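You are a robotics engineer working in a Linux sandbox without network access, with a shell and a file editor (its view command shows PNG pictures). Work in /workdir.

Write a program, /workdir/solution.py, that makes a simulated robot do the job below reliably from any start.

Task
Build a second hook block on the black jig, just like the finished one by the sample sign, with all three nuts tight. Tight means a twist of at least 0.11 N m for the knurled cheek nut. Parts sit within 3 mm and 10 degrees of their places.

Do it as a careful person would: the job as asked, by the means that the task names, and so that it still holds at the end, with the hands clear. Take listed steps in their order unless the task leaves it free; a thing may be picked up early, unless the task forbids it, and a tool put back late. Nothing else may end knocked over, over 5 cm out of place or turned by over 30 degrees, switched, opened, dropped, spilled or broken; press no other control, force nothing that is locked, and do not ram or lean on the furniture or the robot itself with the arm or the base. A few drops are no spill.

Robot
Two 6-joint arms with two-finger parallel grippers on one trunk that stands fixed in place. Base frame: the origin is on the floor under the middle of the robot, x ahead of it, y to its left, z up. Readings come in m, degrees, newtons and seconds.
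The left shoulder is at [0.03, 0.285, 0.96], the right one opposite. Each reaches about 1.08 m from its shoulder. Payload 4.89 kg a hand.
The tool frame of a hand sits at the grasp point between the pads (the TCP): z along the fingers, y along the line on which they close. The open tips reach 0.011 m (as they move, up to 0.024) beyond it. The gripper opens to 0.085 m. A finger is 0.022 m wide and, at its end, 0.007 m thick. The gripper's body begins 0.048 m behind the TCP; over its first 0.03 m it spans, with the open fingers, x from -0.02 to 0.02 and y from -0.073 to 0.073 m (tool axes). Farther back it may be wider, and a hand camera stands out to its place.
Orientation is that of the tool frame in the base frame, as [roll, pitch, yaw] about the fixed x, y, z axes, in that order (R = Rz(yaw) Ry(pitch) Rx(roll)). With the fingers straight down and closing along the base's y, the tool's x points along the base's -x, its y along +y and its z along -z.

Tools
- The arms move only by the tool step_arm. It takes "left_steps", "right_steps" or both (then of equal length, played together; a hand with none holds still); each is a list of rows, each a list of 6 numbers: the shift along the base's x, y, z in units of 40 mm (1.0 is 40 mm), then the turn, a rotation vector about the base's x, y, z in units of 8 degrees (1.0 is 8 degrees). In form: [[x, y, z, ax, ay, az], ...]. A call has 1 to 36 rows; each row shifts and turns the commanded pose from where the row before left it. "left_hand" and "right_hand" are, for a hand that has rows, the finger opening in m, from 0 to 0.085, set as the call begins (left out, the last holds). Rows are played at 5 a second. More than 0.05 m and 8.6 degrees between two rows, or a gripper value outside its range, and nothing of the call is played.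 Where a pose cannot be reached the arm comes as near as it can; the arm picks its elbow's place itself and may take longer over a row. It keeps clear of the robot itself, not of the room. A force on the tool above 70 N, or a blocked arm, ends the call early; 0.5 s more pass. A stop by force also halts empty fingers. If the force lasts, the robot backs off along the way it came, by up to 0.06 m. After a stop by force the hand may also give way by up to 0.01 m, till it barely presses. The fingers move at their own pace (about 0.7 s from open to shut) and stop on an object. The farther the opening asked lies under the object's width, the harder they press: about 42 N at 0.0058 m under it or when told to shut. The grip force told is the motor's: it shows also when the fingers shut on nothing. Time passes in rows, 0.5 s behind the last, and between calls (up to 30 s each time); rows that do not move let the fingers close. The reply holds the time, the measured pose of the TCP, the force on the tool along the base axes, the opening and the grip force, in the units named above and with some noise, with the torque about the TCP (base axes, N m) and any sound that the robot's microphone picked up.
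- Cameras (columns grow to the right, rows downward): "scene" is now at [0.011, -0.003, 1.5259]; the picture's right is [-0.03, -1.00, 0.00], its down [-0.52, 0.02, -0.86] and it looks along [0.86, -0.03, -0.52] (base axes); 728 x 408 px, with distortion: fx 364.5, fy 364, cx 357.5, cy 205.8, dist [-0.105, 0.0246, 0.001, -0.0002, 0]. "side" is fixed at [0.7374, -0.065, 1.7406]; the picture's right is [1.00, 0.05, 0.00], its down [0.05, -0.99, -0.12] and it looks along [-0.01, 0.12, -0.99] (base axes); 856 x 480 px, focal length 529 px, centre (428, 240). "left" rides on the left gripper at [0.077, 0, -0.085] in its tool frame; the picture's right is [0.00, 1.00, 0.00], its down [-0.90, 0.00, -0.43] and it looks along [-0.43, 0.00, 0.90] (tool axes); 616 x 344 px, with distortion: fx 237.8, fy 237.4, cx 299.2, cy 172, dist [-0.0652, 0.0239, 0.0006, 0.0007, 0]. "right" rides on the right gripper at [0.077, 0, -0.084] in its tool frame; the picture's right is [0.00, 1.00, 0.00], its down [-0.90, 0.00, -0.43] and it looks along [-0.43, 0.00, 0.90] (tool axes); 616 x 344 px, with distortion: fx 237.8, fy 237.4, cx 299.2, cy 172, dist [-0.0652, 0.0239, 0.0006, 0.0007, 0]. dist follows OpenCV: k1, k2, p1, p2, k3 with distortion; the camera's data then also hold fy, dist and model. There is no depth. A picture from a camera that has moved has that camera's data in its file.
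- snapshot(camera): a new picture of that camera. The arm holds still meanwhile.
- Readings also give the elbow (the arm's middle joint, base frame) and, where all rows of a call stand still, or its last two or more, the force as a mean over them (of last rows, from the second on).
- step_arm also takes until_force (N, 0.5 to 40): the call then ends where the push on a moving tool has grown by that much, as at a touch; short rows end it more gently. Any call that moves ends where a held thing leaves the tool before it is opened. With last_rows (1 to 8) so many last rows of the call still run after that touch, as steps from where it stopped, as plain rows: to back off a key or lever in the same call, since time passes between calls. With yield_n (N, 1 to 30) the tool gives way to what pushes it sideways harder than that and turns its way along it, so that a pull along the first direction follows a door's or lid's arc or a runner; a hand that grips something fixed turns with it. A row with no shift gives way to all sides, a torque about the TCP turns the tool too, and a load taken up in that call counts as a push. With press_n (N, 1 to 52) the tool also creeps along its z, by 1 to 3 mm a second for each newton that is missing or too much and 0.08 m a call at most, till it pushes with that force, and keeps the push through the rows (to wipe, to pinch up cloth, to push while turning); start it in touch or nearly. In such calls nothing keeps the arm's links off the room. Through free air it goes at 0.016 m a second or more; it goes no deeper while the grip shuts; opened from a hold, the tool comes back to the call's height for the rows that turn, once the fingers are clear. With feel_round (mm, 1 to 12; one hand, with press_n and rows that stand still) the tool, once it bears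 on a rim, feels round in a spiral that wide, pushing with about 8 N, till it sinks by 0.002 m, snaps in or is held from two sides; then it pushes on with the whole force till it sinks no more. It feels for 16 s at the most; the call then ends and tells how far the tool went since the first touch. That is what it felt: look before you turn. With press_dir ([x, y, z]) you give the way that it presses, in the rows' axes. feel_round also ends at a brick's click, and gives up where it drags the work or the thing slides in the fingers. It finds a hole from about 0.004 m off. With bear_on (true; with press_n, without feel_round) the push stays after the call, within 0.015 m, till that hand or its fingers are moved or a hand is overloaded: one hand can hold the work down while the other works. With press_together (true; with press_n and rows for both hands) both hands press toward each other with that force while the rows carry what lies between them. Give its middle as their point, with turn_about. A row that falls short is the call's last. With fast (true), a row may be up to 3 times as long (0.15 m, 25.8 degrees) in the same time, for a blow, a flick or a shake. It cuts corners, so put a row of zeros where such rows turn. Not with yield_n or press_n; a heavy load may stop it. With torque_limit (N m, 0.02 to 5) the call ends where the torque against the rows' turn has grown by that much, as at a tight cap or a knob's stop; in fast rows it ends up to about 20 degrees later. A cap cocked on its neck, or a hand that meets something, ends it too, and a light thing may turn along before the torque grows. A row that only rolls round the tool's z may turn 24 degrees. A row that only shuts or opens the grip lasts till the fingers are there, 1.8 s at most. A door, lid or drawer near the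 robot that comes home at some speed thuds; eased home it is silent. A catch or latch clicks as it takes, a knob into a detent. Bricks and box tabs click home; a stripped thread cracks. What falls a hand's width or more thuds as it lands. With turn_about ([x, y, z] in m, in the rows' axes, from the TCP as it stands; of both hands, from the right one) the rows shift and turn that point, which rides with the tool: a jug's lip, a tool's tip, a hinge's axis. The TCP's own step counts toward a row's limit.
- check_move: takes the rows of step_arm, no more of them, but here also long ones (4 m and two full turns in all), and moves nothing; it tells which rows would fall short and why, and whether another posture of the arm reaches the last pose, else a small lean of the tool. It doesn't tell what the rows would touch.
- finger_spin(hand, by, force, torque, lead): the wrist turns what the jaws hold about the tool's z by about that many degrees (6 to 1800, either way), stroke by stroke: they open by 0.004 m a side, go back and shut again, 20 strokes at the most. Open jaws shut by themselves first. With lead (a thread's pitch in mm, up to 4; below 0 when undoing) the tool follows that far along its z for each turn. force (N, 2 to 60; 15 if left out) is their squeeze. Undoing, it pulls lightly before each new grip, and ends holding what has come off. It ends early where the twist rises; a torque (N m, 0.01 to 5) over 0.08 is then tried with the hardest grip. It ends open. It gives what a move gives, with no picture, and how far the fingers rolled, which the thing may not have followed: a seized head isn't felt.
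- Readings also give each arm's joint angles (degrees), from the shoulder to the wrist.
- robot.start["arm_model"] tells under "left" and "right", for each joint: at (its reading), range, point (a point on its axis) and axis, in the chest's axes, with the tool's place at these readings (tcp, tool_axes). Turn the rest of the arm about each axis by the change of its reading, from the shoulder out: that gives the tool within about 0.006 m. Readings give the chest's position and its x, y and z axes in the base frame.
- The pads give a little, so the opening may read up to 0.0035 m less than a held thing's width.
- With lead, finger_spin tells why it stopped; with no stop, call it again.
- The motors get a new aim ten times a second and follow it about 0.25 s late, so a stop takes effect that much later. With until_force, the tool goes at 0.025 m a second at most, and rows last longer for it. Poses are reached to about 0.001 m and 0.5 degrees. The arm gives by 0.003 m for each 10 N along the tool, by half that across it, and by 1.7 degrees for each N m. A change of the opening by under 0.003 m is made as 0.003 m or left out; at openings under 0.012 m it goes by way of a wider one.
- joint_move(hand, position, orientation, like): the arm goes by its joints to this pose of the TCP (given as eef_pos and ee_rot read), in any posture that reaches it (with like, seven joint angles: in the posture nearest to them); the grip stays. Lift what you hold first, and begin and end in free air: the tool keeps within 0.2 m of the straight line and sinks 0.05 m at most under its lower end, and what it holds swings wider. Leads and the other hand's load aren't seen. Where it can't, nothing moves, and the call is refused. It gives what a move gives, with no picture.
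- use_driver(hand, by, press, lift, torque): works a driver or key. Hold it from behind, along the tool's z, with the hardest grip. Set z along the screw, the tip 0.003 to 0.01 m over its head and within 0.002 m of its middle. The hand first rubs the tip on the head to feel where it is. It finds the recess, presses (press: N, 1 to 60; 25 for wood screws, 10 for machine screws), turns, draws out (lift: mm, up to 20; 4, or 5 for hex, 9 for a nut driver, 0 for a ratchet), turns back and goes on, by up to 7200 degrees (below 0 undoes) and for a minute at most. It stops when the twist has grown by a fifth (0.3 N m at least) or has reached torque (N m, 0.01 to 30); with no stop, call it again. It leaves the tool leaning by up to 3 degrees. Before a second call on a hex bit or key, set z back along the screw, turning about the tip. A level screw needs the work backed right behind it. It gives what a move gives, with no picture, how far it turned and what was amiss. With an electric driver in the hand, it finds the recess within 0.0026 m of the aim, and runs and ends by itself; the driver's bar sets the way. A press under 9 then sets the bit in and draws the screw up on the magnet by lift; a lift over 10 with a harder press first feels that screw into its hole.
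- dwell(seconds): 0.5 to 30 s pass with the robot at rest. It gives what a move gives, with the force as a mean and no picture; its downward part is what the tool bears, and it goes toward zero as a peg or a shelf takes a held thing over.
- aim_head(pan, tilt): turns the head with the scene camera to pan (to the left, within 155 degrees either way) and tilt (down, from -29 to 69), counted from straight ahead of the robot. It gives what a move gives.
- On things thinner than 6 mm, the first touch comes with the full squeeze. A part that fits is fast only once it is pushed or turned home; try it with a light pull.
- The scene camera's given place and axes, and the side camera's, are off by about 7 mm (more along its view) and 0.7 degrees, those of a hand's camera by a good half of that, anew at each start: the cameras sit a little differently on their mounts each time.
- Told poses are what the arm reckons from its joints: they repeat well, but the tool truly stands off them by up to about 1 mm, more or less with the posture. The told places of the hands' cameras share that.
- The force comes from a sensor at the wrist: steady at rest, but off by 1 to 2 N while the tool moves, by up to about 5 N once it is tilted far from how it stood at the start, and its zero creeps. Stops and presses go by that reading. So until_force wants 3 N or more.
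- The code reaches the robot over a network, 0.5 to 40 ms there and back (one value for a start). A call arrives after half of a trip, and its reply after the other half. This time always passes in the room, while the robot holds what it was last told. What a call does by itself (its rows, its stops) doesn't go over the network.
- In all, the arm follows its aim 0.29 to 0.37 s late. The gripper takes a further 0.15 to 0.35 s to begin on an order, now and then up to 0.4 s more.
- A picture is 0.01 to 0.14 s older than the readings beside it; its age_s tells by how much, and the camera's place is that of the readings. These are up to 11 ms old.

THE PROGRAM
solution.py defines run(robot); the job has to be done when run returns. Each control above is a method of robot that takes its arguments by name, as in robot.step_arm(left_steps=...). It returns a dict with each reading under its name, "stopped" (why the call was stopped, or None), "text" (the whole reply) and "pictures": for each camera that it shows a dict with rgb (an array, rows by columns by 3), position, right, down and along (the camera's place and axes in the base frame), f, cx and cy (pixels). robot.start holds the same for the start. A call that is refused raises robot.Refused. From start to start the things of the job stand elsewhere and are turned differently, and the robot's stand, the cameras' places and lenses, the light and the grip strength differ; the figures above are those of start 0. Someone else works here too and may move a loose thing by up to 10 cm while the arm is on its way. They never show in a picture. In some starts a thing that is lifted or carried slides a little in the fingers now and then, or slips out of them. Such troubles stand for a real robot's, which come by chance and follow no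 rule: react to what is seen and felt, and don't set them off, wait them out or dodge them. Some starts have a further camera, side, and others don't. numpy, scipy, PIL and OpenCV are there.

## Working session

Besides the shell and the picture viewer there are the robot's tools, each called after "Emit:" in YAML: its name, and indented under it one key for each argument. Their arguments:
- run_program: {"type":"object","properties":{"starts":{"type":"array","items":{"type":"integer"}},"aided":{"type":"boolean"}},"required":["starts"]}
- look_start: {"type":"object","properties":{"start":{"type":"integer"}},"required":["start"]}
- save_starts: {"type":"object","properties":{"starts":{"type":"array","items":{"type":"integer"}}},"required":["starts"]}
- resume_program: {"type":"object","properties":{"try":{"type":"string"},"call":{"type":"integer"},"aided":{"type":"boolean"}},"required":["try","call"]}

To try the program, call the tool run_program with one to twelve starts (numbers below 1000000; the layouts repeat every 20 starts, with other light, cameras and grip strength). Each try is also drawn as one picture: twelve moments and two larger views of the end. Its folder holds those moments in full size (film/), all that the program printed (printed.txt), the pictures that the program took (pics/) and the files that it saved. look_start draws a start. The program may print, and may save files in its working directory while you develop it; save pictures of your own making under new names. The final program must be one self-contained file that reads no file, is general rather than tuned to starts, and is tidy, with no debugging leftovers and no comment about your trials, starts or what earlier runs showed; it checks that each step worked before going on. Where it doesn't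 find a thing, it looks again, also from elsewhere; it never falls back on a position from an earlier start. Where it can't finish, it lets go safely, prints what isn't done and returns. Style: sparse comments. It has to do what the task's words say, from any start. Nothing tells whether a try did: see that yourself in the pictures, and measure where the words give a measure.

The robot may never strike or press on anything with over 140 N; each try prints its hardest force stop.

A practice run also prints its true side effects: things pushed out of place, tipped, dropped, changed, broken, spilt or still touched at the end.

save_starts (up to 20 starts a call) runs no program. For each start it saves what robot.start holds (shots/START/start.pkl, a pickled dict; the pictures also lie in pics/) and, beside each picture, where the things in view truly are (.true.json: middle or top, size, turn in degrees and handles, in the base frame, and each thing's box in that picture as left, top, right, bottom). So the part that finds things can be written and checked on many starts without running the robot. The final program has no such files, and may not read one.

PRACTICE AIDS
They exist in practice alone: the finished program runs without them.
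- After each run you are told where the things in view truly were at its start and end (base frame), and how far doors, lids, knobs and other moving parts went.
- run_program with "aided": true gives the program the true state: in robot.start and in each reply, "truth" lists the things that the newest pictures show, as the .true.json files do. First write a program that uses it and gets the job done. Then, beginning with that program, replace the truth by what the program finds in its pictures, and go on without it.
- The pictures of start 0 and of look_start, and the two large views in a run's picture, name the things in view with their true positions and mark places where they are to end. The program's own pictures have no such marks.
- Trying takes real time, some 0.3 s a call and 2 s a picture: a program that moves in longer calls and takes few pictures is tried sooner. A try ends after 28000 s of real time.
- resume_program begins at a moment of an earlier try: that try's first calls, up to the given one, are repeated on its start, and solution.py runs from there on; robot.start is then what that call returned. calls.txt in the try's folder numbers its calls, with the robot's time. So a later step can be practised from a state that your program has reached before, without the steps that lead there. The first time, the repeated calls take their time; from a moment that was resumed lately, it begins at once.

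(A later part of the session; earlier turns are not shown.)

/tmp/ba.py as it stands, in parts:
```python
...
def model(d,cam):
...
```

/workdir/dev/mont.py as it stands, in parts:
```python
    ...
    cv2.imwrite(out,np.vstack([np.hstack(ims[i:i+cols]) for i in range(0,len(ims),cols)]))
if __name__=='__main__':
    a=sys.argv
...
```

View /workdir/view/m.png

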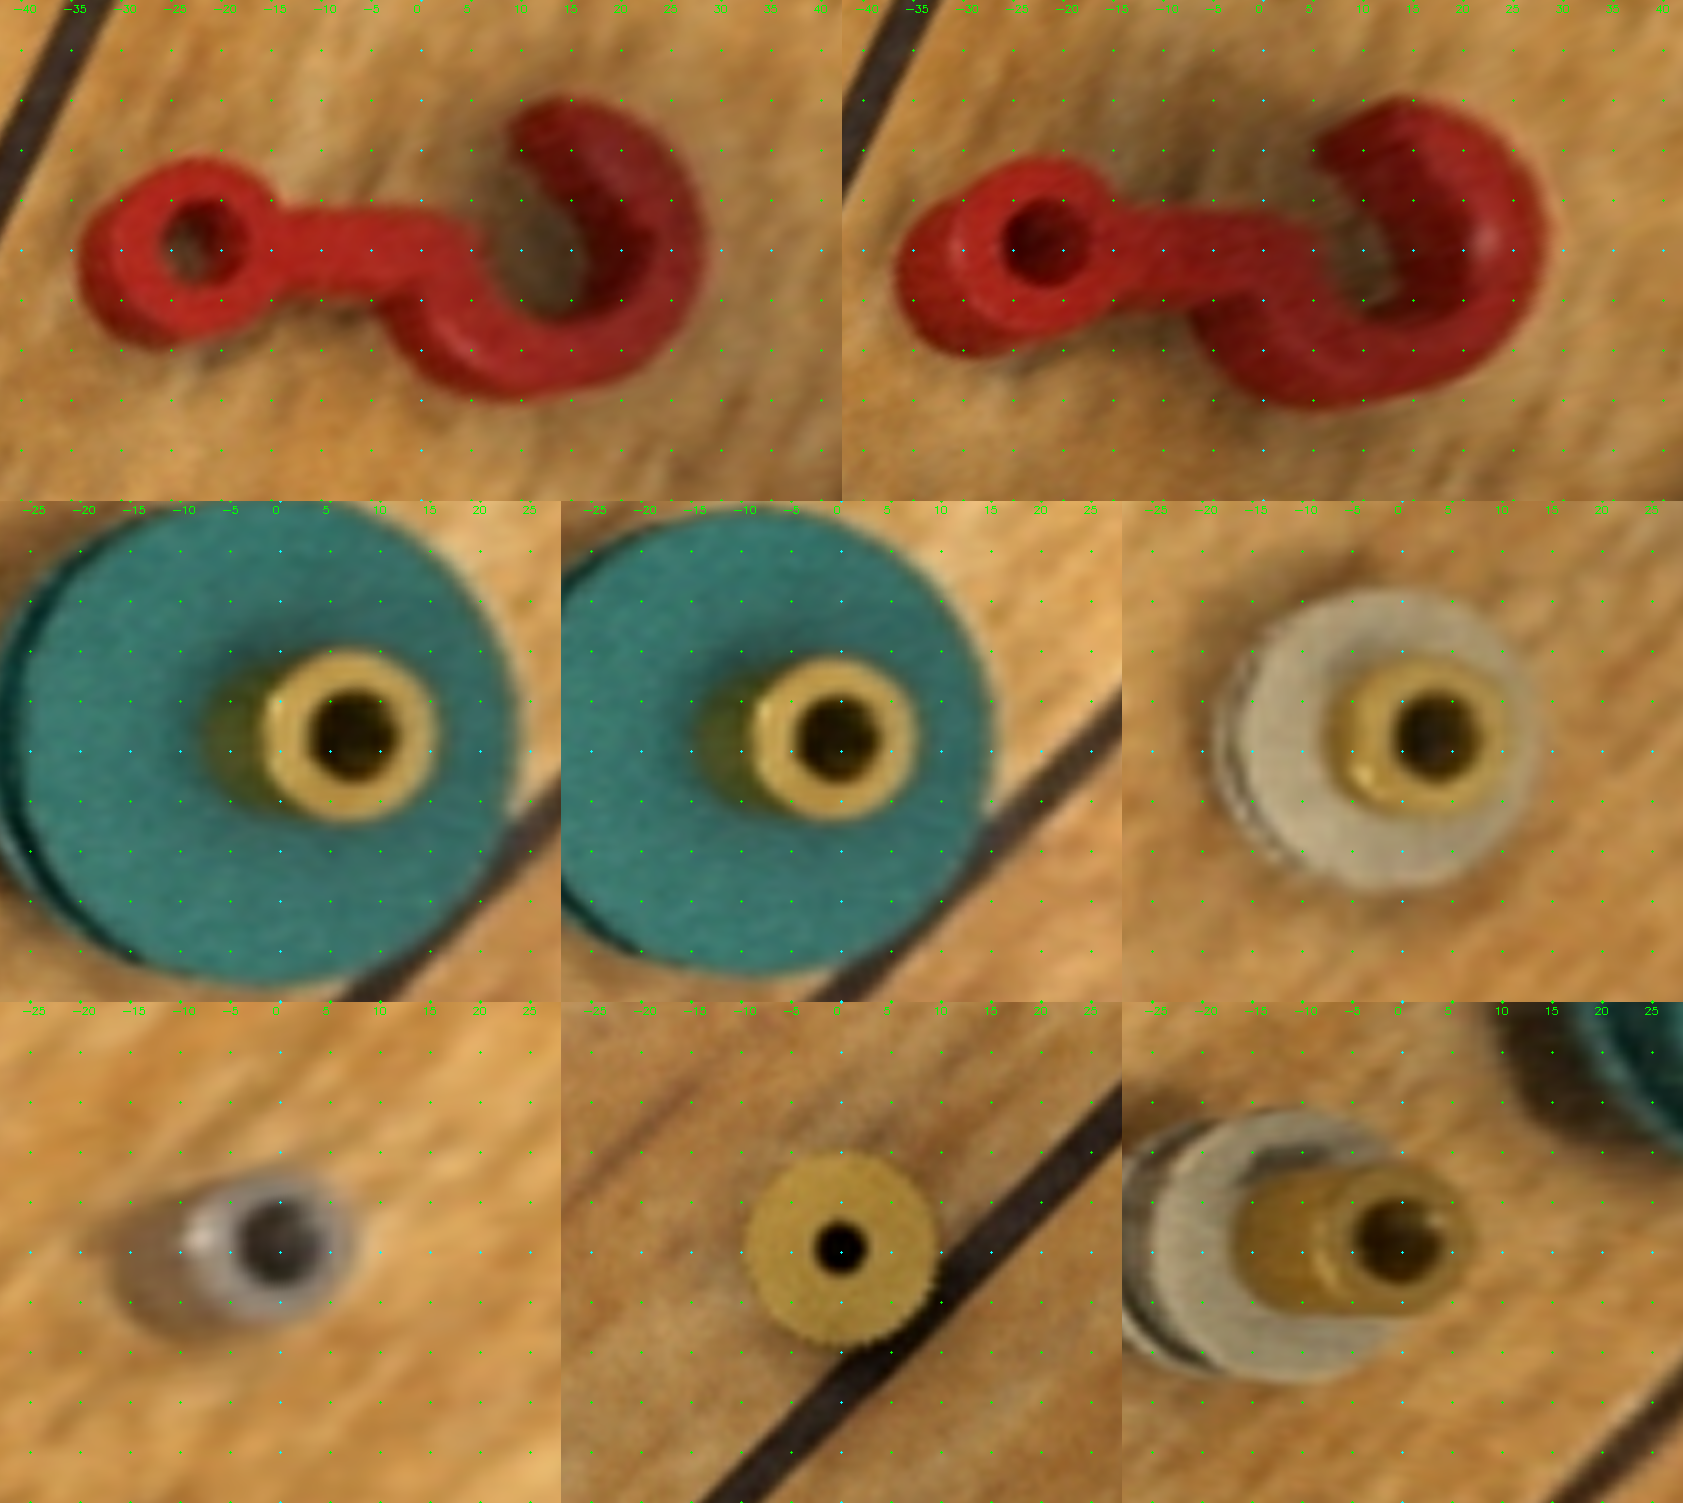

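```bash
cd /workdir; cat > dev/p1_head.py <<'E'
"""Builds a hook block on the jig: sheaves, spacers, hook, front cheek and three nuts.

Lengths are in mm and angles in degrees. A thing's pose is [x, y, z of its underside, yaw].
"""
from collections import namedtuple

import cv2
import numpy as np
from scipy.optimize import least_squares
from scipy.spatial.transform import Rotation

UP = np.array([0.0, 0.0, 1.0])


class Trouble(Exception):
    """A step that did not work."""


def heading(angle):
    return np.array([np.cos(np.radians(angle)), np.sin(np.radians(angle)), 0.0])


def bearing(vector):
    return np.degrees(np.arctan2(vector[1], vector[0]))


def wrap(angle):
    return (angle + 180.0) % 360.0 - 180.0


def turned(angle):
    return np.column_stack([heading(angle), heading(angle + 90), UP])


def apart(a, b):
    return np.hypot(a[0] - b[0], a[1] - b[1])


def point_on(pose, along, across=0.0, up=0.0):
    return pose[:3] + turned(pose[3]) @ (along, across, up)


E
cat > dev/p2_shapes.py <<'E'
# ---------------------------------------------------------------- shapes

# A row of lines is an edge point, its direction (the solid lies to its left) and the depth
# of the wall under it. A row of drums is an upright cylinder: x, y, radius, foot, top.
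Shape = namedtuple("Shape", "lines drums")

HOOK_PIN, MIDDLE_PIN, WIDE_PIN = 52.0, -2.0, -48.0
PINS = (HOOK_PIN, MIDDLE_PIN, WIDE_PIN)
JIG_HEIGHT = 16.0  # from the bench to the back cheek's face, where the jig's pose is taken
PIN_TIP, STACK, PLATE, REST_HEIGHT = 36.0, 24.0, 2.0, 9.0
PITCH = 0.8


def arc(x, y, z, radius, start=0.0, end=360.0, wall=0.0):
    count = max(8, int(np.radians(abs(end - start)) * radius / 1.5))
    a = np.radians(start + (np.arange(count) + 0.5) / count * (end - start))
    way, one = np.sign(end - start), np.ones(count)
    return np.column_stack([x + radius * np.cos(a), y + radius * np.sin(a), z * one,
                            -way * np.sin(a), way * np.cos(a), 0 * one, wall * one])


def line(start, end, wall=0.0, gap=2.5):
    start, run = np.array(start, float), np.subtract(end, start)
    count = max(3, int(np.linalg.norm(run) / gap))
    points = start + (np.arange(count)[:, None] + 0.5) / count * run
    return np.column_stack([points, np.tile([*(run / np.linalg.norm(run)), wall], (count, 1))])


def shape(lines, drums=()):
    return Shape(np.vstack(lines), np.array(drums, float).reshape(-1, 5))


def joined(*shapes):
    return shape([s.lines for s in shapes], np.vstack([s.drums for s in shapes]))


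def cheek_lines(z):
    lines = [arc(WIDE_PIN, 0, z, 18.9, 88, 272), arc(HOOK_PIN, 0, z, 14.9, -88, 88),
             line((-47, -18.9, z), (52, -14.9, z)), line((52, 14.9, z), (-47, 18.9, z))]
    return lines + [arc(x, y, z, 2.0) for x in (-25, 19, 32) for y in (-9, 9)]


def sheave(radius):
    return shape([arc(0, 0, 24, 4.4), arc(0, 0, 24, 8), arc(0, 0, 15.3, radius)],
                 [(0, 0, 8, 15.3, 24), (0, 0, radius, 8.7, 15.3)])


TEAL, CREAM = sheave(25), sheave(15)
SPACER = shape([arc(0, 0, 8, 4.4), arc(0, 0, 8, 7.8, wall=8)], [(0, 0, 7.8, 0, 8)])
NUT = shape([arc(0, 0, 10, 2.7), arc(0, 0, 10, 9.9, wall=10)], [(0, 0, 9.9, 0, 10)])
HOOK = shape([arc(0, 0, 8, 4.4), arc(0, 0, 8, 8.5, 28, 332, 8),
              line((9, -3.5, 8), (21, -3.5, 8), 8, 1.5), line((24, 3.5, 8), (9, 3.5, 8), 8, 1.5),
              arc(36, 0, 8, 14.2, -162, 90, 8), arc(36, 0, 8, 7.5, 90, -175)])
CHEEK = shape(cheek_lines(PLATE) + [arc(x, 0, PLATE, 2.8) for x in PINS])
THREADS = shape([np.zeros((0, 7))], [(x, 0, 2.5, 26, PIN_TIP - 0.6) for x in PINS])
BACK_CHEEK = joined(shape(cheek_lines(0), [(x, 0, 4, 0, 21) for x in PINS]), THREADS)
PEGS = ((-71, 0), (71, 0), (-48, 22.7), (-48, -22.7), (44, 19.1), (44, -19.1))
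BASE = shape([arc(x, y, 1.8, 2.8) for x, y in PEGS]
             + [line((-76, -32, -3), (76, -32, -3), 13), line((80, -28, -3), (80, 28, -3), 13),
                line((76, 32, -3), (-76, 32, -3), 13), line((-80, 28, -3), (-80, -28, -3), 13)])
JIG = joined(BASE, BACK_CHEEK)


E
cat > dev/p3_vision.py <<'E'
# ---------------------------------------------------------------- seeing

OPPONENT = np.array([[0.58, 0.58, 0.58], [1.1, -1.1, 0.0], [0.6, 0.6, -1.2]], np.float32)
Fit = namedtuple("Fit", "pose support")


def finger_reach(width):
    """How far the finger tips stand beyond the TCP."""
    return np.interp(width, (16, 28, 34, 50, 70, 85), (24.3, 23.9, 23.4, 21.1, 16.4, 11.0))


def sample(image, pixels, how=cv2.INTER_LINEAR):
    pixels = np.asarray(pixels, np.float32)
    return cv2.remap(image, pixels[..., 0], pixels[..., 1], how)


class View:
    """A picture, with its camera's place corrected by mount (shift and turn in camera axes)."""

    def __init__(self, picture, mount=np.zeros(6)):
        self.rgb = picture["rgb"].astype(np.float32)
        self.contrast = cv2.GaussianBlur(self.rgb, (0, 0), 0.6) @ OPPONENT.T
        self.focal = np.array([picture["f"], picture.get("fy", picture["f"])])
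        self.centre = np.array([picture["cx"], picture["cy"]])
        self.lens = picture.get("dist", np.zeros(5))
        axes = np.column_stack([picture["right"], picture["down"], picture["along"]])
        self.told = 1000 * np.array(picture["position"]), Rotation.from_matrix(axes).as_matrix()
        self.clear = np.zeros(self.rgb.shape[:2], np.float32)
        self.clear[3:-3, 3:-3] = 1
        self.remount(mount)

    def remount(self, mount):
        place, axes = self.told
        self.eye = place + axes @ mount[:3]
        self.axes = axes @ Rotation.from_rotvec(np.radians(mount[3:])).as_matrix()

    def project(self, points):
        local = (points - self.eye) @ self.axes
        flat = np.clip(local[..., :2] / np.maximum(local[..., 2:], 1.0), -3, 3)
        x, y = flat[..., 0], flat[..., 1]
        k1, k2, p1, p2, k3 = self.lens
        r = x * x + y * y
        skew = np.stack([2 * p1 * x * y + p2 * (r + 2 * x * x),
                         2 * p2 * x * y + p1 * (r + 2 * y * y)], -1)
        return (flat * (1 + r * (k1 + r * (k2 + r * k3)))[..., None] + skew) * self.focal + self.centre

    def mask_gripper(self, tcp, axes, width):
        tip, half = finger_reach(width), width / 2
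        pad = [(11, half, tip), (11, half + 8, tip), (11, half, tip - 40), (11, half + 15, tip - 36)]
        links = [(14, half, tip - 36), (19, half + 22, tip - 36), (20, 78, -48), (20, 0, -52)]
        for side in (-1, 1):
            for corners in (pad, links):
                points = [(s * x, side * y, z) for x, y, z in corners for s in (-1, 1)]
                hull = cv2.convexHull(self.project(tcp + points @ axes.T).astype(np.int32))
                cv2.fillConvexPoly(self.clear, hull, 0)
                cv2.polylines(self.clear, [hull], True, 0, 3)

    def sees(self, points):
        return sample(self.clear, self.project(points)[None])[0] > 0.99

    def colour(self, points):
        """The median colour at those of the points that are in sight."""
        seen = self.sees(points)
        if not seen.any():
            return np.full(3, np.nan)
        return np.median(sample(self.rgb, self.project(points[seen])[None])[0], axis=0)


def visible_edges(view, model, pose, screens=()):
    """Points, directions and weights of the model's edges in sight, in its own axes."""
    eye = (view.eye - pose[:3]) @ turned(pose[3])
    lines = [model.lines]
    for x, y, radius, foot, top in model.drums:
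        if top - foot > radius:
            aside = radius * heading(bearing((x - eye[0], y - eye[1])) + 90)
            lines += [line((x, y, foot + 1) + s * aside, (x, y, top - 0.5) + s * aside, gap=1.2)
                      for s in (-1, 1)]
    lines = np.vstack(lines)
    sight = eye - lines[:, :3]
    facing = sight[:, 0] * lines[:, 4] - sight[:, 1] * lines[:, 3] > 0.15 * sight[:, 2]
    feet = lines[facing & (lines[:, 6] > 0)]
    points = np.vstack([lines[:, :3], feet[:, :3] - feet[:, 6:] * UP])
    ways = np.vstack([lines[:, 3:6], feet[:, 3:6]])
    weights = np.r_[np.ones(len(lines)), np.full(len(feet), 0.4)]

    seen = view.sees(points @ turned(pose[3]).T + pose[:3])
    slope = (eye - points)[:, :2] / (eye - points)[:, 2:]
    for x, y, radius, foot, top in [*model.drums, *screens]:
        offset = points[:, :2] - (x, y)
        rise = -(offset * slope).sum(1) / np.maximum((slope ** 2).sum(1), 1e-9)
        rise = np.minimum(np.maximum(rise, np.maximum(foot - points[:, 2], 0)), top - points[:, 2])
        miss = np.linalg.norm(offset + slope * rise[:, None], axis=1)
        seen &= (points[:, 2] > top - 0.3) | (miss > radius - 0.3)
    return points[seen], ways[seen], weights[seen]


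def find_edges(view, model, pose, reach, screens=()):
    """Looks up to reach pixels across each edge of the model for the edge in the picture."""
    points, ways, weights = visible_edges(view, model, pose, screens)
    if not len(points):
        return points, np.zeros((0, 2)), np.zeros((0, 2)), weights, weights
    axes = turned(pose[3])
    pixels = view.project(points @ axes.T + pose[:3])
    along = view.project((points + 0.1 * ways) @ axes.T + pose[:3]) - pixels
    across = along[:, ::-1] * (-1, 1) / np.maximum(np.linalg.norm(along, axis=1), 1e-9)[:, None]
    steps = np.arange(-reach - 1, reach + 1.01, 0.25)
    profile = sample(view.contrast, pixels[:, None] + steps[:, None] * across[:, None], cv2.INTER_CUBIC)
    change = np.linalg.norm(profile[:, 5:] - profile[:, :-5], axis=2)
    steps = (steps[5:] + steps[:-5])[1:-1] / 2
    before, at, after = change[:, :-2], change[:, 1:-1], change[:, 2:]
    merit = at * ((at >= before) & (at > after)) * np.exp(-0.5 * (steps / reach) ** 2)
    best = np.arange(len(points)), merit.argmax(1)
    bend = np.minimum(before[best] - 2 * at[best] + after[best], -1e-6)
    shift = steps[best[1]] + np.clip(0.125 * (before[best] - after[best]) / bend, -0.25, 0.25)
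    strength = (merit[best] > 0) * at[best] ** 2 / (at[best] ** 2 + 12.0 ** 2)
    return points, pixels + shift[:, None] * across, across, weights, strength


def misfit(view, pose, edges):
    points, pixels, across = edges[:3]
    return ((view.project(points @ turned(pose[3]).T + pose[:3]) - pixels) * across).sum(1)


def weighted_misfit(views, pose, edges):
    return np.concatenate([misfit(view, pose, e) * e[3] * e[4] for view, e in zip(views, edges)])


def fit(views, model, pose, free=(0, 1), reaches=(3, 2, 1.25), screens=()):
    """Moves the model onto the pictures' edges; support is the share of its edges found."""
    pose, free = np.array(pose, float), list(free)
    for reach in reaches:
        edges = [find_edges(view, model, pose, reach, screens) for view in views]
        if sum(len(e[0]) for e in edges) < 15:
            return Fit(pose, 0.0)
        spread = np.eye(4)[free]
        step = least_squares(
            lambda d: np.r_[weighted_misfit(views, pose + d @ spread, edges), 0.02 * d],
            np.zeros(len(free)), loss="cauchy", f_scale=0.25 * reach, max_nfev=15).x
        pose = pose + step @ spread
    found = sum((e[3] * e[4] * (abs(misfit(view, pose, e)) < 0.8)).sum() for view, e in zip(views, edges))
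    return Fit(pose, found / sum(e[3].sum() for e in edges))


def fit_mount(views, poses):
    """The camera's error on its mount and the jig's pose, from views of the jig at poses."""
    edges = [find_edges(view, JIG, pose, 1.5) for view, pose in zip(views, poses)]
    start = np.r_[np.zeros(6), np.median(poses, axis=0)]
    slack = np.array([8, 8, 8, 0.8, 0.8, 0.8])

    def errors(guess):
        for view in views:
            view.remount(guess[:6])
        return np.r_[weighted_misfit(views, guess[6:], edges), guess[:6] / slack]

    guess = least_squares(errors, start, loss="soft_l1", max_nfev=15).x
    for _ in range(2):
        guess = least_squares(errors, guess, loss="cauchy", f_scale=0.3, max_nfev=15).x
        errors(guess)
        edges = [find_edges(view, JIG, guess[6:], 1.25) for view in views]
    return guess[:6], guess[6:]


def matches(view, model, centre, span, yaws=(0.0,), pitch=1.0, count=1):
    """The best places for the model's level edges within span of centre, with their scores."""
    size = int(np.hypot(*model.lines[:, :2].T).max() / pitch) + 2
    cells = int(span / pitch)
    ticks = np.arange(-cells - size, cells + size + 1) * pitch
    grid = np.stack([*np.meshgrid(ticks, ticks), np.zeros((len(ticks),) * 2)], -1) + centre[:3]
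    scores = np.zeros((len(yaws), 2 * cells + 1, 2 * cells + 1), np.float32)
    for height in np.unique(model.lines[:, 2]):
        pixels = view.project(grid + height * UP)
        flat = sample(view.contrast, pixels)
        dx, dy = (cv2.Sobel(flat, -1, *order) / 8 for order in ((1, 0), (0, 1)))
        level = sample(view.clear, pixels) / ((dx * dx + dy * dy).sum(2) + 7.0 ** 2)
        field = np.dstack([(dx * dx - dy * dy).sum(2) * level, 2 * (dx * dy).sum(2) * level])
        lines = model.lines[model.lines[:, 2] == height]
        for score, yaw in zip(scores, yaws):
            spots = np.round(lines[:, :3] @ turned(yaw).T / pitch).astype(int) + size
            double = 2 * np.radians(bearing(lines[:, 3:5].T) + yaw + 90)
            stamp = np.zeros((2 * size + 1, 2 * size + 1, 2), np.float32)
            np.add.at(stamp, (spots[:, 1], spots[:, 0]), np.column_stack([np.cos(double), np.sin(double)]))
            score += cv2.matchTemplate(field, stamp, cv2.TM_CCORR) / len(model.lines)
    best, which = scores.max(0), scores.argmax(0)
    found = []
    for _ in range(count):
        row, column = np.unravel_index(best.argmax(), best.shape)
        found.append(Fit(np.r_[grid[row + size, column + size], yaws[which[row, column]]], best[row, column]))
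        cv2.circle(best, (int(column), int(row)), int(max(12, 0.4 * size * pitch) / pitch), -1, -1)
    return found


E
cat > dev/p4_arm.py <<'E'
# ---------------------------------------------------------------- moving

ARM_FOOT, WRIST_ASIDE, WRIST_LINK, HAND_LENGTH = np.array([60.0, 420.0, 960.0]), 134.0, 100.0, 242.0
MAX_STRETCH, MAX_ROLL = 809.0, 168.0
STILL = [0.0] * 6


def tool_axes(yaw, lean=0.0):
    """Fingers down, the camera on the side of yaw; lean tips the fingers away from that side."""
    upright = np.column_stack([heading(yaw), heading(yaw - 90), -UP])
    return upright @ Rotation.from_euler("y", -lean, degrees=True).as_matrix()


class Arm:
    def __init__(self, rig, name):
        self.rig, self.name = rig, name
        self.side = 1 if name == "left" else -1
        self.foot = ARM_FOOT * (1, self.side, 1)
        self.mount = np.zeros(6)
        self.calibrated = False

    def reading(self, what):
        return np.array(self.rig.state[f"{self.name}_{what}"], float)

    @property
    def tcp(self):
        return 1000 * self.reading("eef_pos")

    @property
    def axes(self):
        return Rotation.from_euler("xyz", self.reading("ee_rot"), degrees=True).as_matrix()

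    @property
    def width(self):
        return 1000 * float(self.reading("width"))

    @property
    def yaw(self):
        return self.unwound(bearing(self.axes[:, 1]) + 90, self.tcp)

    @property
    def lean(self):
        return np.degrees(np.arcsin(-self.axes[2, 0]))

    def swing(self, point):
        """The bearing of the arm's plane with its wrist at point."""
        offset = point[:3] - self.foot
        return bearing(offset) + self.side * np.degrees(np.arcsin(WRIST_ASIDE / np.hypot(*offset[:2])))

    def unwound(self, yaw, point):
        middle = self.swing(point) + 180
        return middle + wrap(yaw - middle)

    def posture(self, tcp, yaw, lean=0.0):
        """How far the arm is stretched and its last joint rolled at a pose."""
        axes = tool_axes(yaw, lean)
        wrist = tcp - HAND_LENGTH * axes[:, 2]
        left = heading(self.swing(wrist) + 90)
        link = np.cross(axes[:, 2], left)
        link /= np.linalg.norm(link)
        stretch = np.linalg.norm(wrist - self.foot + self.side * WRIST_ASIDE * left - WRIST_LINK * link)
        return stretch, abs(bearing(-link @ axes))

    def reaches(self, tcp, yaw, lean=0.0, spare=0.0):
        stretch, roll = self.posture(tcp, yaw, lean)
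        return stretch < MAX_STRETCH - spare and roll < MAX_ROLL

    def drawn_in(self, tcp, yaw, lean=0.0):
        """The pose's place, moved toward the arm's foot till it is in reach."""
        inward = -heading(bearing(tcp - self.foot))
        while self.posture(tcp, yaw, lean)[0] > MAX_STRETCH - 8:
            tcp = tcp + 5 * inward
        return tcp

    def play(self, rows, opening=None, **options):
        if opening is not None:
            options[f"{self.name}_hand"] = float(np.clip(opening, 0, 85)) / 1000
        for first in range(0, len(rows), 36):
            steps = [[float(value) for value in row] for row in rows[first:first + 36]]
            stopped = self.rig.call("step_arm", **{f"{self.name}_steps": steps}, **options)["stopped"]
            if stopped:
                return stopped
        return None

    def rows_to(self, tcp, yaw, lean, stride):
        start, axes = self.tcp, self.axes
        first = np.array([self.yaw, self.lean])
        change = np.array([self.unwound(yaw, tcp), lean]) - first
        count = int(max(np.linalg.norm(tcp - start) / stride, np.linalg.norm(change) / 7.5)) + 1
        rows = []
        for k in range(1, count + 1):
            after = tool_axes(*(first + change * k / count))
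            turn = Rotation.from_matrix(after @ axes.T).as_rotvec(degrees=True)
            rows.append([*((tcp - start) / count / 40), *(turn / 8)])
            axes = after
        return rows

    def move(self, tcp, yaw=None, lean=None, stride=40.0, **options):
        """Goes straight to a pose and comes to rest; tells why it was stopped, if it was."""
        yaw, lean = self.yaw if yaw is None else yaw, self.lean if lean is None else lean
        return self.play(self.rows_to(np.array(tcp, float), yaw, lean, stride) + [STILL] * 2, **options)

    def home_in(self, tcp, yaw, lean, within=0.2):
        """Repeats a move till the joints' friction leaves next to no error."""
        for _ in range(6):
            error = Rotation.from_matrix(tool_axes(yaw, lean) @ self.axes.T).magnitude()
            if apart(self.tcp, tcp) < within and abs(self.tcp[2] - tcp[2]) < 1 and error < 0.005:
                return
            self.move(tcp, yaw, lean)

    def sink(self, depth, force=4.0, stride=2.0):
        """Goes down by depth; tells whether it met something on the way."""
        count = int(depth / stride) + 1
        return bool(self.play([[0, 0, -depth / count / 40, 0, 0, 0]] * count, until_force=force))

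    def jaws(self, opening):
        self.play([STILL] * 2, opening)

    def look(self):
        view = View(self.rig.call("snapshot", camera=self.name)["pictures"][self.name], self.mount)
        view.mask_gripper(self.tcp, self.axes, self.width)
        return view


class Rig:
    def __init__(self, robot):
        self.robot, self.state = robot, dict(robot.start)
        self.left, self.right = Arm(self, "left"), Arm(self, "right")
        self.arms = self.left, self.right

    def call(self, control, **arguments):
        reply = getattr(self.robot, control)(**arguments)
        self.state.update(reply)
        return reply


E
cat > dev/rec.py <<'E'

# ---- development recorder
import pickle as _pickle, traceback as _tb, os as _os, time as _time
class _Rec:
    def __init__(s, robot):
        s._r = robot; s.start = robot.start; s.Refused = robot.Refused; s.log = [('start', {}, s._slim(robot.start))]
    def _slim(s, o):
        o = dict(o)
        if o.get('pictures'):
            o['pictures'] = {c: {k: (cv2.imencode('.png', v)[1] if k == 'rgb' else v) for k, v in p.items()} for c, p in o['pictures'].items()}
        return o
    def __getattr__(s, name):
        f = getattr(s._r, name)
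        def g(**k):
            o = f(**k); s.log.append((name, k, s._slim(o))); _N[0] = len(s.log) - 1; return o
        return g
_N = [0]
def dbg(*a):
    print(f'[{_N[0]}]', *[np.round(x, 2).tolist() if isinstance(x, (np.ndarray, np.floating, float)) else x for x in a])
_run = run
def run(robot):
    r = _Rec(robot); t = _time.process_time()
    try:
        _run(r)
    except Exception:
        print(_tb.format_exc())
    _pickle.dump(r.log, open('log.pkl', 'wb')); print('cpu', round(_time.process_time() - t, 1))
E
cat > dev/ex3.py <<'E'
def run(robot):
    rig = Rig(robot); arm = rig.right
    T = {}
    for t in robot.start['truth']:
        if 'size' in t: T.setdefault(t['name'], []).append(np.r_[np.array(t['centre'][:2])*1000, t['foot_top_z'][0]*1000, t['yaw']])
    jig = T['pinned back cheek'][0] + (0,0,2,0)
    def st(tag): dbg(tag, arm.tcp, 'F', arm.reading('wrist_force'), 'T', arm.reading('wrist_torque'), arm.width, float(arm.reading('grip_force')), rig.state['stopped'])
    rig.left.move([480, 450, 1080])
    mid = arm.swing(jig) + 180
    views = []
    for turn, lean, back in ((0,20,-10),(-75,0,-20),(0,-15,-50),(75,0,-20),(0,0,-10)):
        p = jig[:3] + heading(mid+turn)*back + 85*UP
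        arm.move(arm.drawn_in(p, mid+turn, lean), mid+turn, lean); views.append(arm.look())
    poses = []
    for v in views:
        m = matches(v, JIG, jig, 15, jig[3]+np.arange(-2,3.), 0.8)[0]
        f = fit([v], JIG, m.pose, (0,1,2,3), (4,3,2,1.25)); dbg(m.pose, m.support, f.pose, f.support); poses.append(f.pose)
    arm.mount, jig = fit_mount(views, poses); dbg('mount', arm.mount, jig)
    f = fit(views, BACK_CHEEK, jig, (0,1,2,3)); dbg(f.pose, f.support); jig = f.pose
    bench = jig[2] - 16
    # front cheek straight onto the bare pins
    c = T['front cheek'][0]; c[2] = bench + 9
    yaw = arm.unwound(c[3], c)
    arm.move([c[0], c[1], 870]); arm.move([c[0], c[1], 830], yaw, 0, opening=52)
    v = arm.look(); m = matches(v, CHEEK, c, 10, c[3]+np.arange(-3,4.), 0.8)[0]
    f = fit([v], CHEEK, m.pose, (0,1,3)); dbg('cheek', m.support, f.pose, f.support); c = f.pose
    g = point_on(c, -4); g[2] = c[2] - 4 + 23.4
    arm.move(g + 12*UP, c[3], 0); arm.home_in(g, c[3], 0); st('down')
    v2 = arm.look(); f = fit([v, v2], CHEEK, c, (0,1,2,3)); dbg('cheek2', f.pose, f.support); c = f.pose
    arm.jaws(28); st('grip'); arm.jaws(None); st('grip')
    f = fit([arm.look()], CHEEK, c, (0,1,3)); dbg('gripped', f.pose, f.support)
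    off = (f.pose[:3] - arm.tcp) @ arm.axes; dyaw = wrap(f.pose[3] - arm.yaw)
    arm.move(arm.tcp + 55*UP, stride=20)
    def aim(z): return jig[:3] + z*UP - tool_axes(jig[3]-dyaw) @ off
    arm.move(aim(45), jig[3]-dyaw, 0)
    v = arm.look(); pred = np.r_[arm.tcp + arm.axes @ off, arm.yaw + dyaw]
    f = fit([v], CHEEK, pred, (0,1,3)); dbg('held', pred, f.pose, f.support)
    arm.move(aim(38), jig[3]-dyaw, 0); arm.home_in(aim(38), jig[3]-dyaw, 0); dbg('aim', aim(38)); st('over'); arm.look()
    hit = arm.sink(13.5, 4, 1); st(f'sunk {hit}'); dbg('height', (arm.tcp + arm.axes@off - jig[:3])); arm.look()
    arm.jaws(50); arm.move(arm.tcp + 60*UP); st('off')
    v = arm.look(); f = fit([v], CHEEK, jig + (0,0,24,0), (0,1,2,3)); dbg('placed', f.pose, f.support)
    # nut
    n = T['knurled cheek nut'][0]; n[2] = bench
    yaw = arm.swing(jig) + 180
    arm.move(arm.tcp + 20*UP); arm.move([n[0], n[1], arm.tcp[2]], yaw, 0, opening=36); arm.move([n[0], n[1], bench+70], yaw, 0)
    v = arm.look(); m = matches(v, NUT, n, 10, pitch=0.6)[0]; f = fit([v], NUT, m.pose); dbg('nut', m.support, f.pose, f.support); n = f.pose
    g = n[:3] + 27*UP
    arm.move(g + 6*UP, yaw, 0, stride=20); arm.home_in(g, yaw, 0); arm.sink(6, 3, 1); st('touch'); 
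    arm.home_in(np.r_[g[:2], arm.tcp[2] + 2.5], yaw, 0); st('ready')
    v2 = arm.look(); f = fit([v, v2], NUT, n, (0,1,2)); dbg('nut2', f.pose, f.support, fit([v2], NUT, n).pose)
    arm.jaws(14); st('grip')
    f = fit([arm.look()], NUT, f.pose); dbg('gripped', f.pose, f.support)
    off = (f.pose[:3] - arm.tcp) @ arm.axes; dbg('off', off)
    arm.move(arm.tcp + 65*UP, stride=20)
    def aim(z): return point_on(jig, MIDDLE_PIN, 0, z) - tool_axes(yaw) @ off
    arm.move(aim(48), yaw, 0)
    v = arm.look(); pred = np.r_[arm.tcp + arm.axes @ off, 0]
    f = fit([v], NUT, pred); dbg('held', pred, f.pose, f.support)
    arm.move(aim(38), yaw, 0); arm.home_in(aim(38), yaw, 0); dbg('aim', aim(38)); st('over'); arm.look()
    hit = arm.sink(8, 3, 0.5); st(f'sunk {hit}'); dbg('height', (arm.tcp + arm.axes@off - point_on(jig, MIDDLE_PIN))); arm.look()
    o = rig.call('finger_spin', hand='right', by=360, lead=0.8); print(o['text'][:300], '...', o['text'][-300:]); st('spun'); arm.look()
    for k in range(4):
        o = rig.call('finger_spin', hand='right', by=1800, lead=0.8, torque=0.15); print({k:v for k,v in o.items() if k not in robot.start}); st('spun'); arm.look()
        if o['stopped']: break
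    arm.move(arm.tcp + 50*UP); arm.look()
E
cat > dev/build.sh <<'E'
#!/bin/bash
cd /workdir/dev; cat p1_head.py p2_shapes.py p3_vision.py p4_arm.py "$@" rec.py > ../solution.py
E
chmod +x dev/build.sh; dev/build.sh ex3.py
cat > /tmp/a.py <<'E'
import sys,pickle,glob,time; sys.path.insert(0,'/workdir')
from solution import *
class R: start=pickle.load(open('/workdir/shots/2/start.pkl','rb'))
rig=Rig(R)
for a in rig.arms: print(a.yaw,a.lean,a.swing(a.tcp),a.posture(a.tcp,a.yaw,a.lean), 817*np.cos(np.radians(a.reading('joint angles')[3]/2)))
print(rig.right.posture(np.array([904.7,79.6,835.9]),180,25), 817*np.cos(np.radians(13.5)))
print(rig.right.posture(np.array([774.4,-91.9,843.6]),135,-25), 817*np.cos(np.radians(26.5)))
views=[View(pickle.load(open(f,'rb'))) for f in sorted(glob.glob('/workdir/runs/004_start2/*cal.pkl'))]
views=[views[i] for i in (2,5,7,10,11)]
jig=np.array([752,-68,776,-135.]); poses=[]; t=time.time()
for v in views:
    m = matches(v, JIG, jig, 15, jig[3]+np.arange(-2,3.), 0.8)[0]
    f = fit([v], JIG, m.pose, (0,1,2,3), (4,3,2,1.25)); dbg(m.pose, m.support, f.pose, f.support); poses.append(f.pose)
dbg(*fit_mount(views,poses), time.time()-t)
E
python3 /tmp/a.py
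```

```text
180.0 -0.0 -4.184945909477543 (np.float64(581.0613060360215), np.float64(4.184945909477544)) 580.7231701542347
180.0 -0.0 12.27295377368038 (np.float64(562.4014399442588), np.float64(12.27295377368038)) 561.8683062780839
(np.float64(794.6370726433148), np.float64(23.21490399152538)) 794.4262249649017
(np.float64(731.4991425389245), np.float64(50.96323878521658)) 731.1613734288545
[0] [756.8, -67.2, 776.0, -135.0] 0.7099999785423279 [756.71, -68.33, 773.63, -135.22] 0.81
[0] [752.0, -62.4, 776.0, -135.0] 0.699999988079071 [753.04, -62.32, 773.39, -135.17] 0.79
[0] [747.2, -66.4, 776.0, -135.0] 0.7099999785423279 [747.04, -65.81, 773.53, -135.36] 0.76
[0] [756.0, -64.0, 776.0, -135.0] 0.6499999761581421 [756.93, -65.14, 773.83, -135.19] 0.8
[0] [755.2, -64.0, 776.0, -135.0] 0.7900000214576721 [755.31, -63.86, 773.29, -135.17] 0.85
[0] [-5.54, -0.8, -2.86, -0.27, 0.23, -0.2] [751.86, -67.09, 776.17, -134.96] 0.58
```

Emit:
run_program:
  starts: [2]
  aided: true

```text
start 2: the program ran to its end; ended at 253 s after 78 calls; force stops 0; side effects: none; picture: runs/005_start2/film.png
truly, at the start (base frame, m): small cream sheave middle [0.864, 0.046, 0.772], turned -130.0 degrees; large teal sheave middle [0.93, 0.079, 0.772], turned -91.0 degrees; hook spacer middle [0.95, 0.184, 0.764], turned 36.0 degrees; red hook middle [0.873, 0.143, 0.764], turned -19.0 degrees; hook spacer middle [0.94, 0.24, 0.764], turned -100.0 degrees; front cheek middle [0.743, 0.078, 0.77], turned -114.0 degrees; knurled cheek nut middle [0.646, -0.015, 0.765], turned 73.0 degrees; knurled cheek nut middle [0.676, -0.151, 0.765], turned -152.0 degrees; knurled cheek nut middle [0.55, -0.063, 0.765], turned -163.0 degrees; finished hook block middle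 [0.563, -0.222, 0.779], turned -135.0 degrees; cheek rest middle [0.741, 0.075, 0.764], turned -114.0 degrees; sample sign middle [0.615, -0.269, 0.773], turned -135.0 degrees; kitchen scale tare button middle [0.597, -0.371, 0.779], slid to -0.0 (shut 0.0, open 0.002); broken mainspring middle [0.709, -0.254, 0.764], turned -135.0 degrees; pinned back cheek middle [0.752, -0.068, 0.793], turned -135.0 degrees; iron assembly jig middle [0.752, -0.068, 0.769], turned -135.0 degrees
truly, at the end (base frame, m): small cream sheave middle [0.864, 0.046, 0.772], turned -130.0 degrees; large teal sheave middle [0.93, 0.079, 0.772], turned -91.0 degrees; hook spacer middle [0.95, 0.184, 0.764], turned 36.0 degrees; red hook middle [0.873, 0.143, 0.764], turned -19.0 degrees; hook spacer middle [0.94, 0.24, 0.764], turned -100.0 degrees; front cheek middle [0.752, -0.068, 0.801], turned -134.0 degrees; knurled cheek nut middle [0.753, -0.067, 0.807], turned -40.0 degrees; knurled cheek nut middle [0.676, -0.151, 0.765], turned -152.0 degrees; knurled cheek nut middle [0.55, -0.063, 0.765], turned -163.0 degrees; pinned back cheek middle [0.752, -0.068, 0.793], turned -134.0 degrees; iron assembly jig middle [0.752, -0.068, 0.769], turned -135.0 degrees; cheek rest middle [0.74, 0.075, 0.764], turned -113.0 degrees; tachometer pointer middle [0.855, -0.224, 0.781], turned to 0.0 degrees (shut 0.0, open 270.0); zero button middle [0.817, -0.244, 0.783], slid to -0.0 (shut 0.0, open 0.003); hand tachometer middle [0.834, -0.233, 0.772], turned 33.0 degrees; tachometer spindle middle [0.9, -0.19, 0.77], turned to -0.0 degrees (shut 0.0, open 360.0)
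truly, parts that move: kitchen scale tare button slides from 0 (shut) to 2 (open) mm: -0 at the start, -0 to -0 on the way, -0 at the end; zero button slides from 0 (shut) to 3 (open) mm: -0 at the start, -0 to -0 on the way, -0 at the end; tachometer spindle turns from 0 (shut) to 360 (open) degrees: -0 at the start, -0 to -0 on the way, -0 at the end; tachometer pointer turns from 0 (shut) to 270 (open) degrees: 0 at the start, 0 to 0 on the way, 0 at the end
-64.1, 833.85]
[35] over [755.0, -64.6, 833.5] F [-0.7, -0.3, -0.4] T [0.03, -0.12, 0.04] 35.2 22.0 None
[37] sunk False [755.0, -64.7, 820.9] F [-0.7, 0.1, 2.3] T [-0.04, -0.05, 0.02] 35.2 22.0 None
[37] height [-0.22, -0.64, 25.05]
[40] off [755.3, -64.7, 880.1] F [-1.2, 0.3, -0.5] T [-0.06, -0.17, 0.02] 50.4 0.1 None
[41] placed [751.52, -67.37, 801.35, -134.54] 0.87
[45] nut 0.6100000143051147 [645.64, -14.74, 761.22, 0.0] 0.7
[53] touch [645.8, -14.4, 783.4] F [-1.3, -0.1, 2.5] T [-0.02, -0.14, 0.03] 36.4 0.3 None
[59] ready [646.1, -14.5, 785.6] F [-1.0, -0.4, -0.2] T [0.05, -0.16, 0.03] 36.4 0.1 None
[60] nut2 [644.83, -15.04, 762.8, 0.0] 0.7 [646.25, -14.6, 761.22, 0.0]
[61] grip [646.1, -14.5, 785.6] F [-1.0, -0.3, -0.2] T [0.05, -0.14, 0.02] 19.6 21.9 None
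[62] gripped [644.99, -14.22, 762.8, 0.0] 0.51
[62] off [0.98, 0.56, 22.8]
[65] held [753.33, -66.1, 825.8, 0.0] [752.76, -66.14, 825.8, 0.0] 0.52
[67] aim [754.38, -66.09, 838.02]
[67] over [754.3, -66.0, 837.9] F [-1.4, -0.2, 0.9] T [0.01, -0.21, 0.01] 19.6 22.1 None
[69] sunk True [754.4, -66.1, 833.1] F [-0.7, -0.1, 0.9] T [0.01, -0.14, 0.01] 19.6 21.7 stopped in row 14 (right hand): the force on the tool changed by as much as was asked; the commanded pose now lies on the row's line, as far along as the tool got
[69] height [0.04, 0.08, 33.08]
time: 118.3
left_eef_pos: [0.4801, 0.4499, 1.0801]
left_ee_rot: [-180.0, 0.0, -180.0]
left_wrist_force: [1.1, 0.0, 0.0]
left_mean force: [0.97, 0.04, -0.05]
left_wrist_torque: [0.02, 0.17, 0.01]
left_width: 0.0852
left_grip_force: 0.0
left_joint angles: [-22.6, -12.1, 0.0, 110.0, 97.9, 90.0, -22.6]
 ... dth: 0.0308
right_grip_force: 0.0
right_joint angles: [17.0, 47.8, 0.0, 68.0, 115.8, 89.6, 0.2]
right_elbow: [0.359, -0.3209, 1.245]
chest position: [-0.0001, -0.0002, 0.9601]
chest axes: [[1.0, 0.0, 0.0], [0.0, 1.0, 0.0], [0.0, 0.0, 1.0]]
head pan, tilt: [5.8, 45.9]
fingers rolled: 360.0
strokes: 4
[71] spun [754.5, -65.2, 832.7] F [-0.7, -0.5, 0.5] T [0.07, -0.1, 0.01] 30.8 0.0 None
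{'left_mean force': [0.96, -0.14, -0.21], 'right_mean force': [-0.53, -0.06, 0.52], 'fingers rolled': 1050.0, 'strokes': 7}
[73] spun [752.7, -66.1, 832.3] F [-1.0, 0.4, 0.6] T [-0.06, -0.14, 0.03] 30.8 0.1 None
{'left_mean force': [0.89, 0.04, -0.31], 'right_mean force': [-1.32, 0.31, 0.34], 'fingers rolled': 850.0, 'strokes': 7}
[75] spun [753.2, -66.8, 831.2] F [-1.3, 0.5, 0.1] T [-0.07, -0.16, 0.03] 30.0 0.0 the twist at the wrist rose to the torque asked for
cpu 1.4
```

```bash
cd /workdir; head -16 runs/005_start2/printed.txt | cut -c1-200; tail -12 runs/005_start2/calls.txt; cat > dev/lg.py <<'E'
import sys, pickle, cv2, numpy as np, glob
def load(run):
    d = run if '/' in str(run) else glob.glob(f'/workdir/runs/{int(run):03d}_*')[0]
    log = pickle.load(open(d + '/log.pkl', 'rb'))
    return log
def pics(o):
    return {c: {**p, 'rgb': cv2.imdecode(p['rgb'], 1)} for c, p in (o.get('pictures') or {}).items()}
def tile(ims, cols, out='/workdir/view/m.png'):
    ims = list(ims)
    while len(ims) % cols: ims.append(ims[0]*0)
    cv2.imwrite(out, np.vstack([np.hstack(ims[i:i+cols]) for i in range(0, len(ims), cols)]))
if __name__ == '__main__':
    # run scale cols crop calls...
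    a = sys.argv; log = load(a[1]); sc = float(a[2]); crop = None if a[4] == '-' else [int(x) for x in a[4].split(',')]
    idx = []
    for t in a[5:]:
        if ':' in t: lo, hi = map(int, t.split(':')); idx += [i for i in range(lo, min(hi+1, len(log))) if log[i][0] == 'snapshot']
        else: idx.append(int(t))
    ims = []
    for i in idx:
        im = list(pics(log[i][2]).values())[0]['rgb'][:, :, ::-1]
        if im.shape[0] != 344: im = cv2.resize(im, (616, 344))
        if crop: im = im[crop[1]:crop[3], crop[0]:crop[2]]
        im = cv2.resize(np.ascontiguousarray(im), None, fx=sc, fy=sc, interpolation=cv2.INTER_CUBIC)
        cv2.putText(im, str(i), (4, 14), 0, 0.5, (0, 255, 0), 1); ims.append(im)
    tile(ims, int(a[3]))
E
python3 dev/lg.py 5 2.2 4 210,60,400,290 30:78
```

```text
[11] [751.2, -62.4, 776.0, -135.0] 0.7300000190734863 [752.47, -62.02, 774.08, -135.23] 0.82
[11] [756.0, -65.6, 776.0, -135.0] 0.75 [756.62, -65.75, 773.65, -135.14] 0.85
[11] [750.4, -62.4, 776.0, -135.0] 0.7900000214576721 [750.6, -62.44, 773.52, -135.21] 0.84
[11] [747.2, -67.2, 776.0, -135.0] 0.800000011920929 [746.92, -66.25, 773.61, -135.31] 0.85
[11] [751.2, -62.4, 776.0, -135.0] 0.7599999904632568 [751.8, -62.3, 773.3, -135.2] 0.86
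[11] mount [-4.9, -0.26, -3.57, -0.19, 0.07, -0.45] [751.85, -67.28, 776.87, -134.77]
[11] [751.87, -67.27, 777.22, -134.76] 0.79
[14] cheek 0.8799999952316284 [741.98, 79.0, 770.22, -113.52] 0.9
[21] down [743.6, 83.3, 789.2] F [-0.9, -0.2, 0.4] T [0.01, -0.12, 0.01] 52.4 0.0 None
[22] cheek2 [742.01, 78.86, 770.8, -113.56] 0.89
[23] grip [743.5, 83.4, 789.5] F [-0.9, -0.2, 0.1] T [0.02, -0.11, 0.01] 35.2 20.9 None
[24] grip [743.5, 83.4, 789.4] F [-0.8, 0.0, 0.0] T [0.0, -0.11, 0.01] 35.2 21.7 None
[25] gripped [741.5, 79.11, 770.8, -113.29] 0.91
[28] held [751.15, -67.31, 822.37, 225.51] [750.96, -67.36, 822.37, 225.57] 0.75
[35] aim [755.25, -64.1, 833.85]
[35] over [755.0, -64.6, 833.5] F [-0.7, -0.3, -0.4] T [0.03, -0.12, 0.04] 35.2 22.0 None
67 86.2 s step_arm
68 86.2 s snapshot
69 89.6 s step_arm
70 89.6 s snapshot
71 118.3 s finger_spin
72 118.3 s snapshot
73 182.7 s finger_spin
74 182.7 s snapshot
75 251.7 s finger_spin
76 251.7 s snapshot
77 253.2 s step_arm
78 253.2 s snapshot
```

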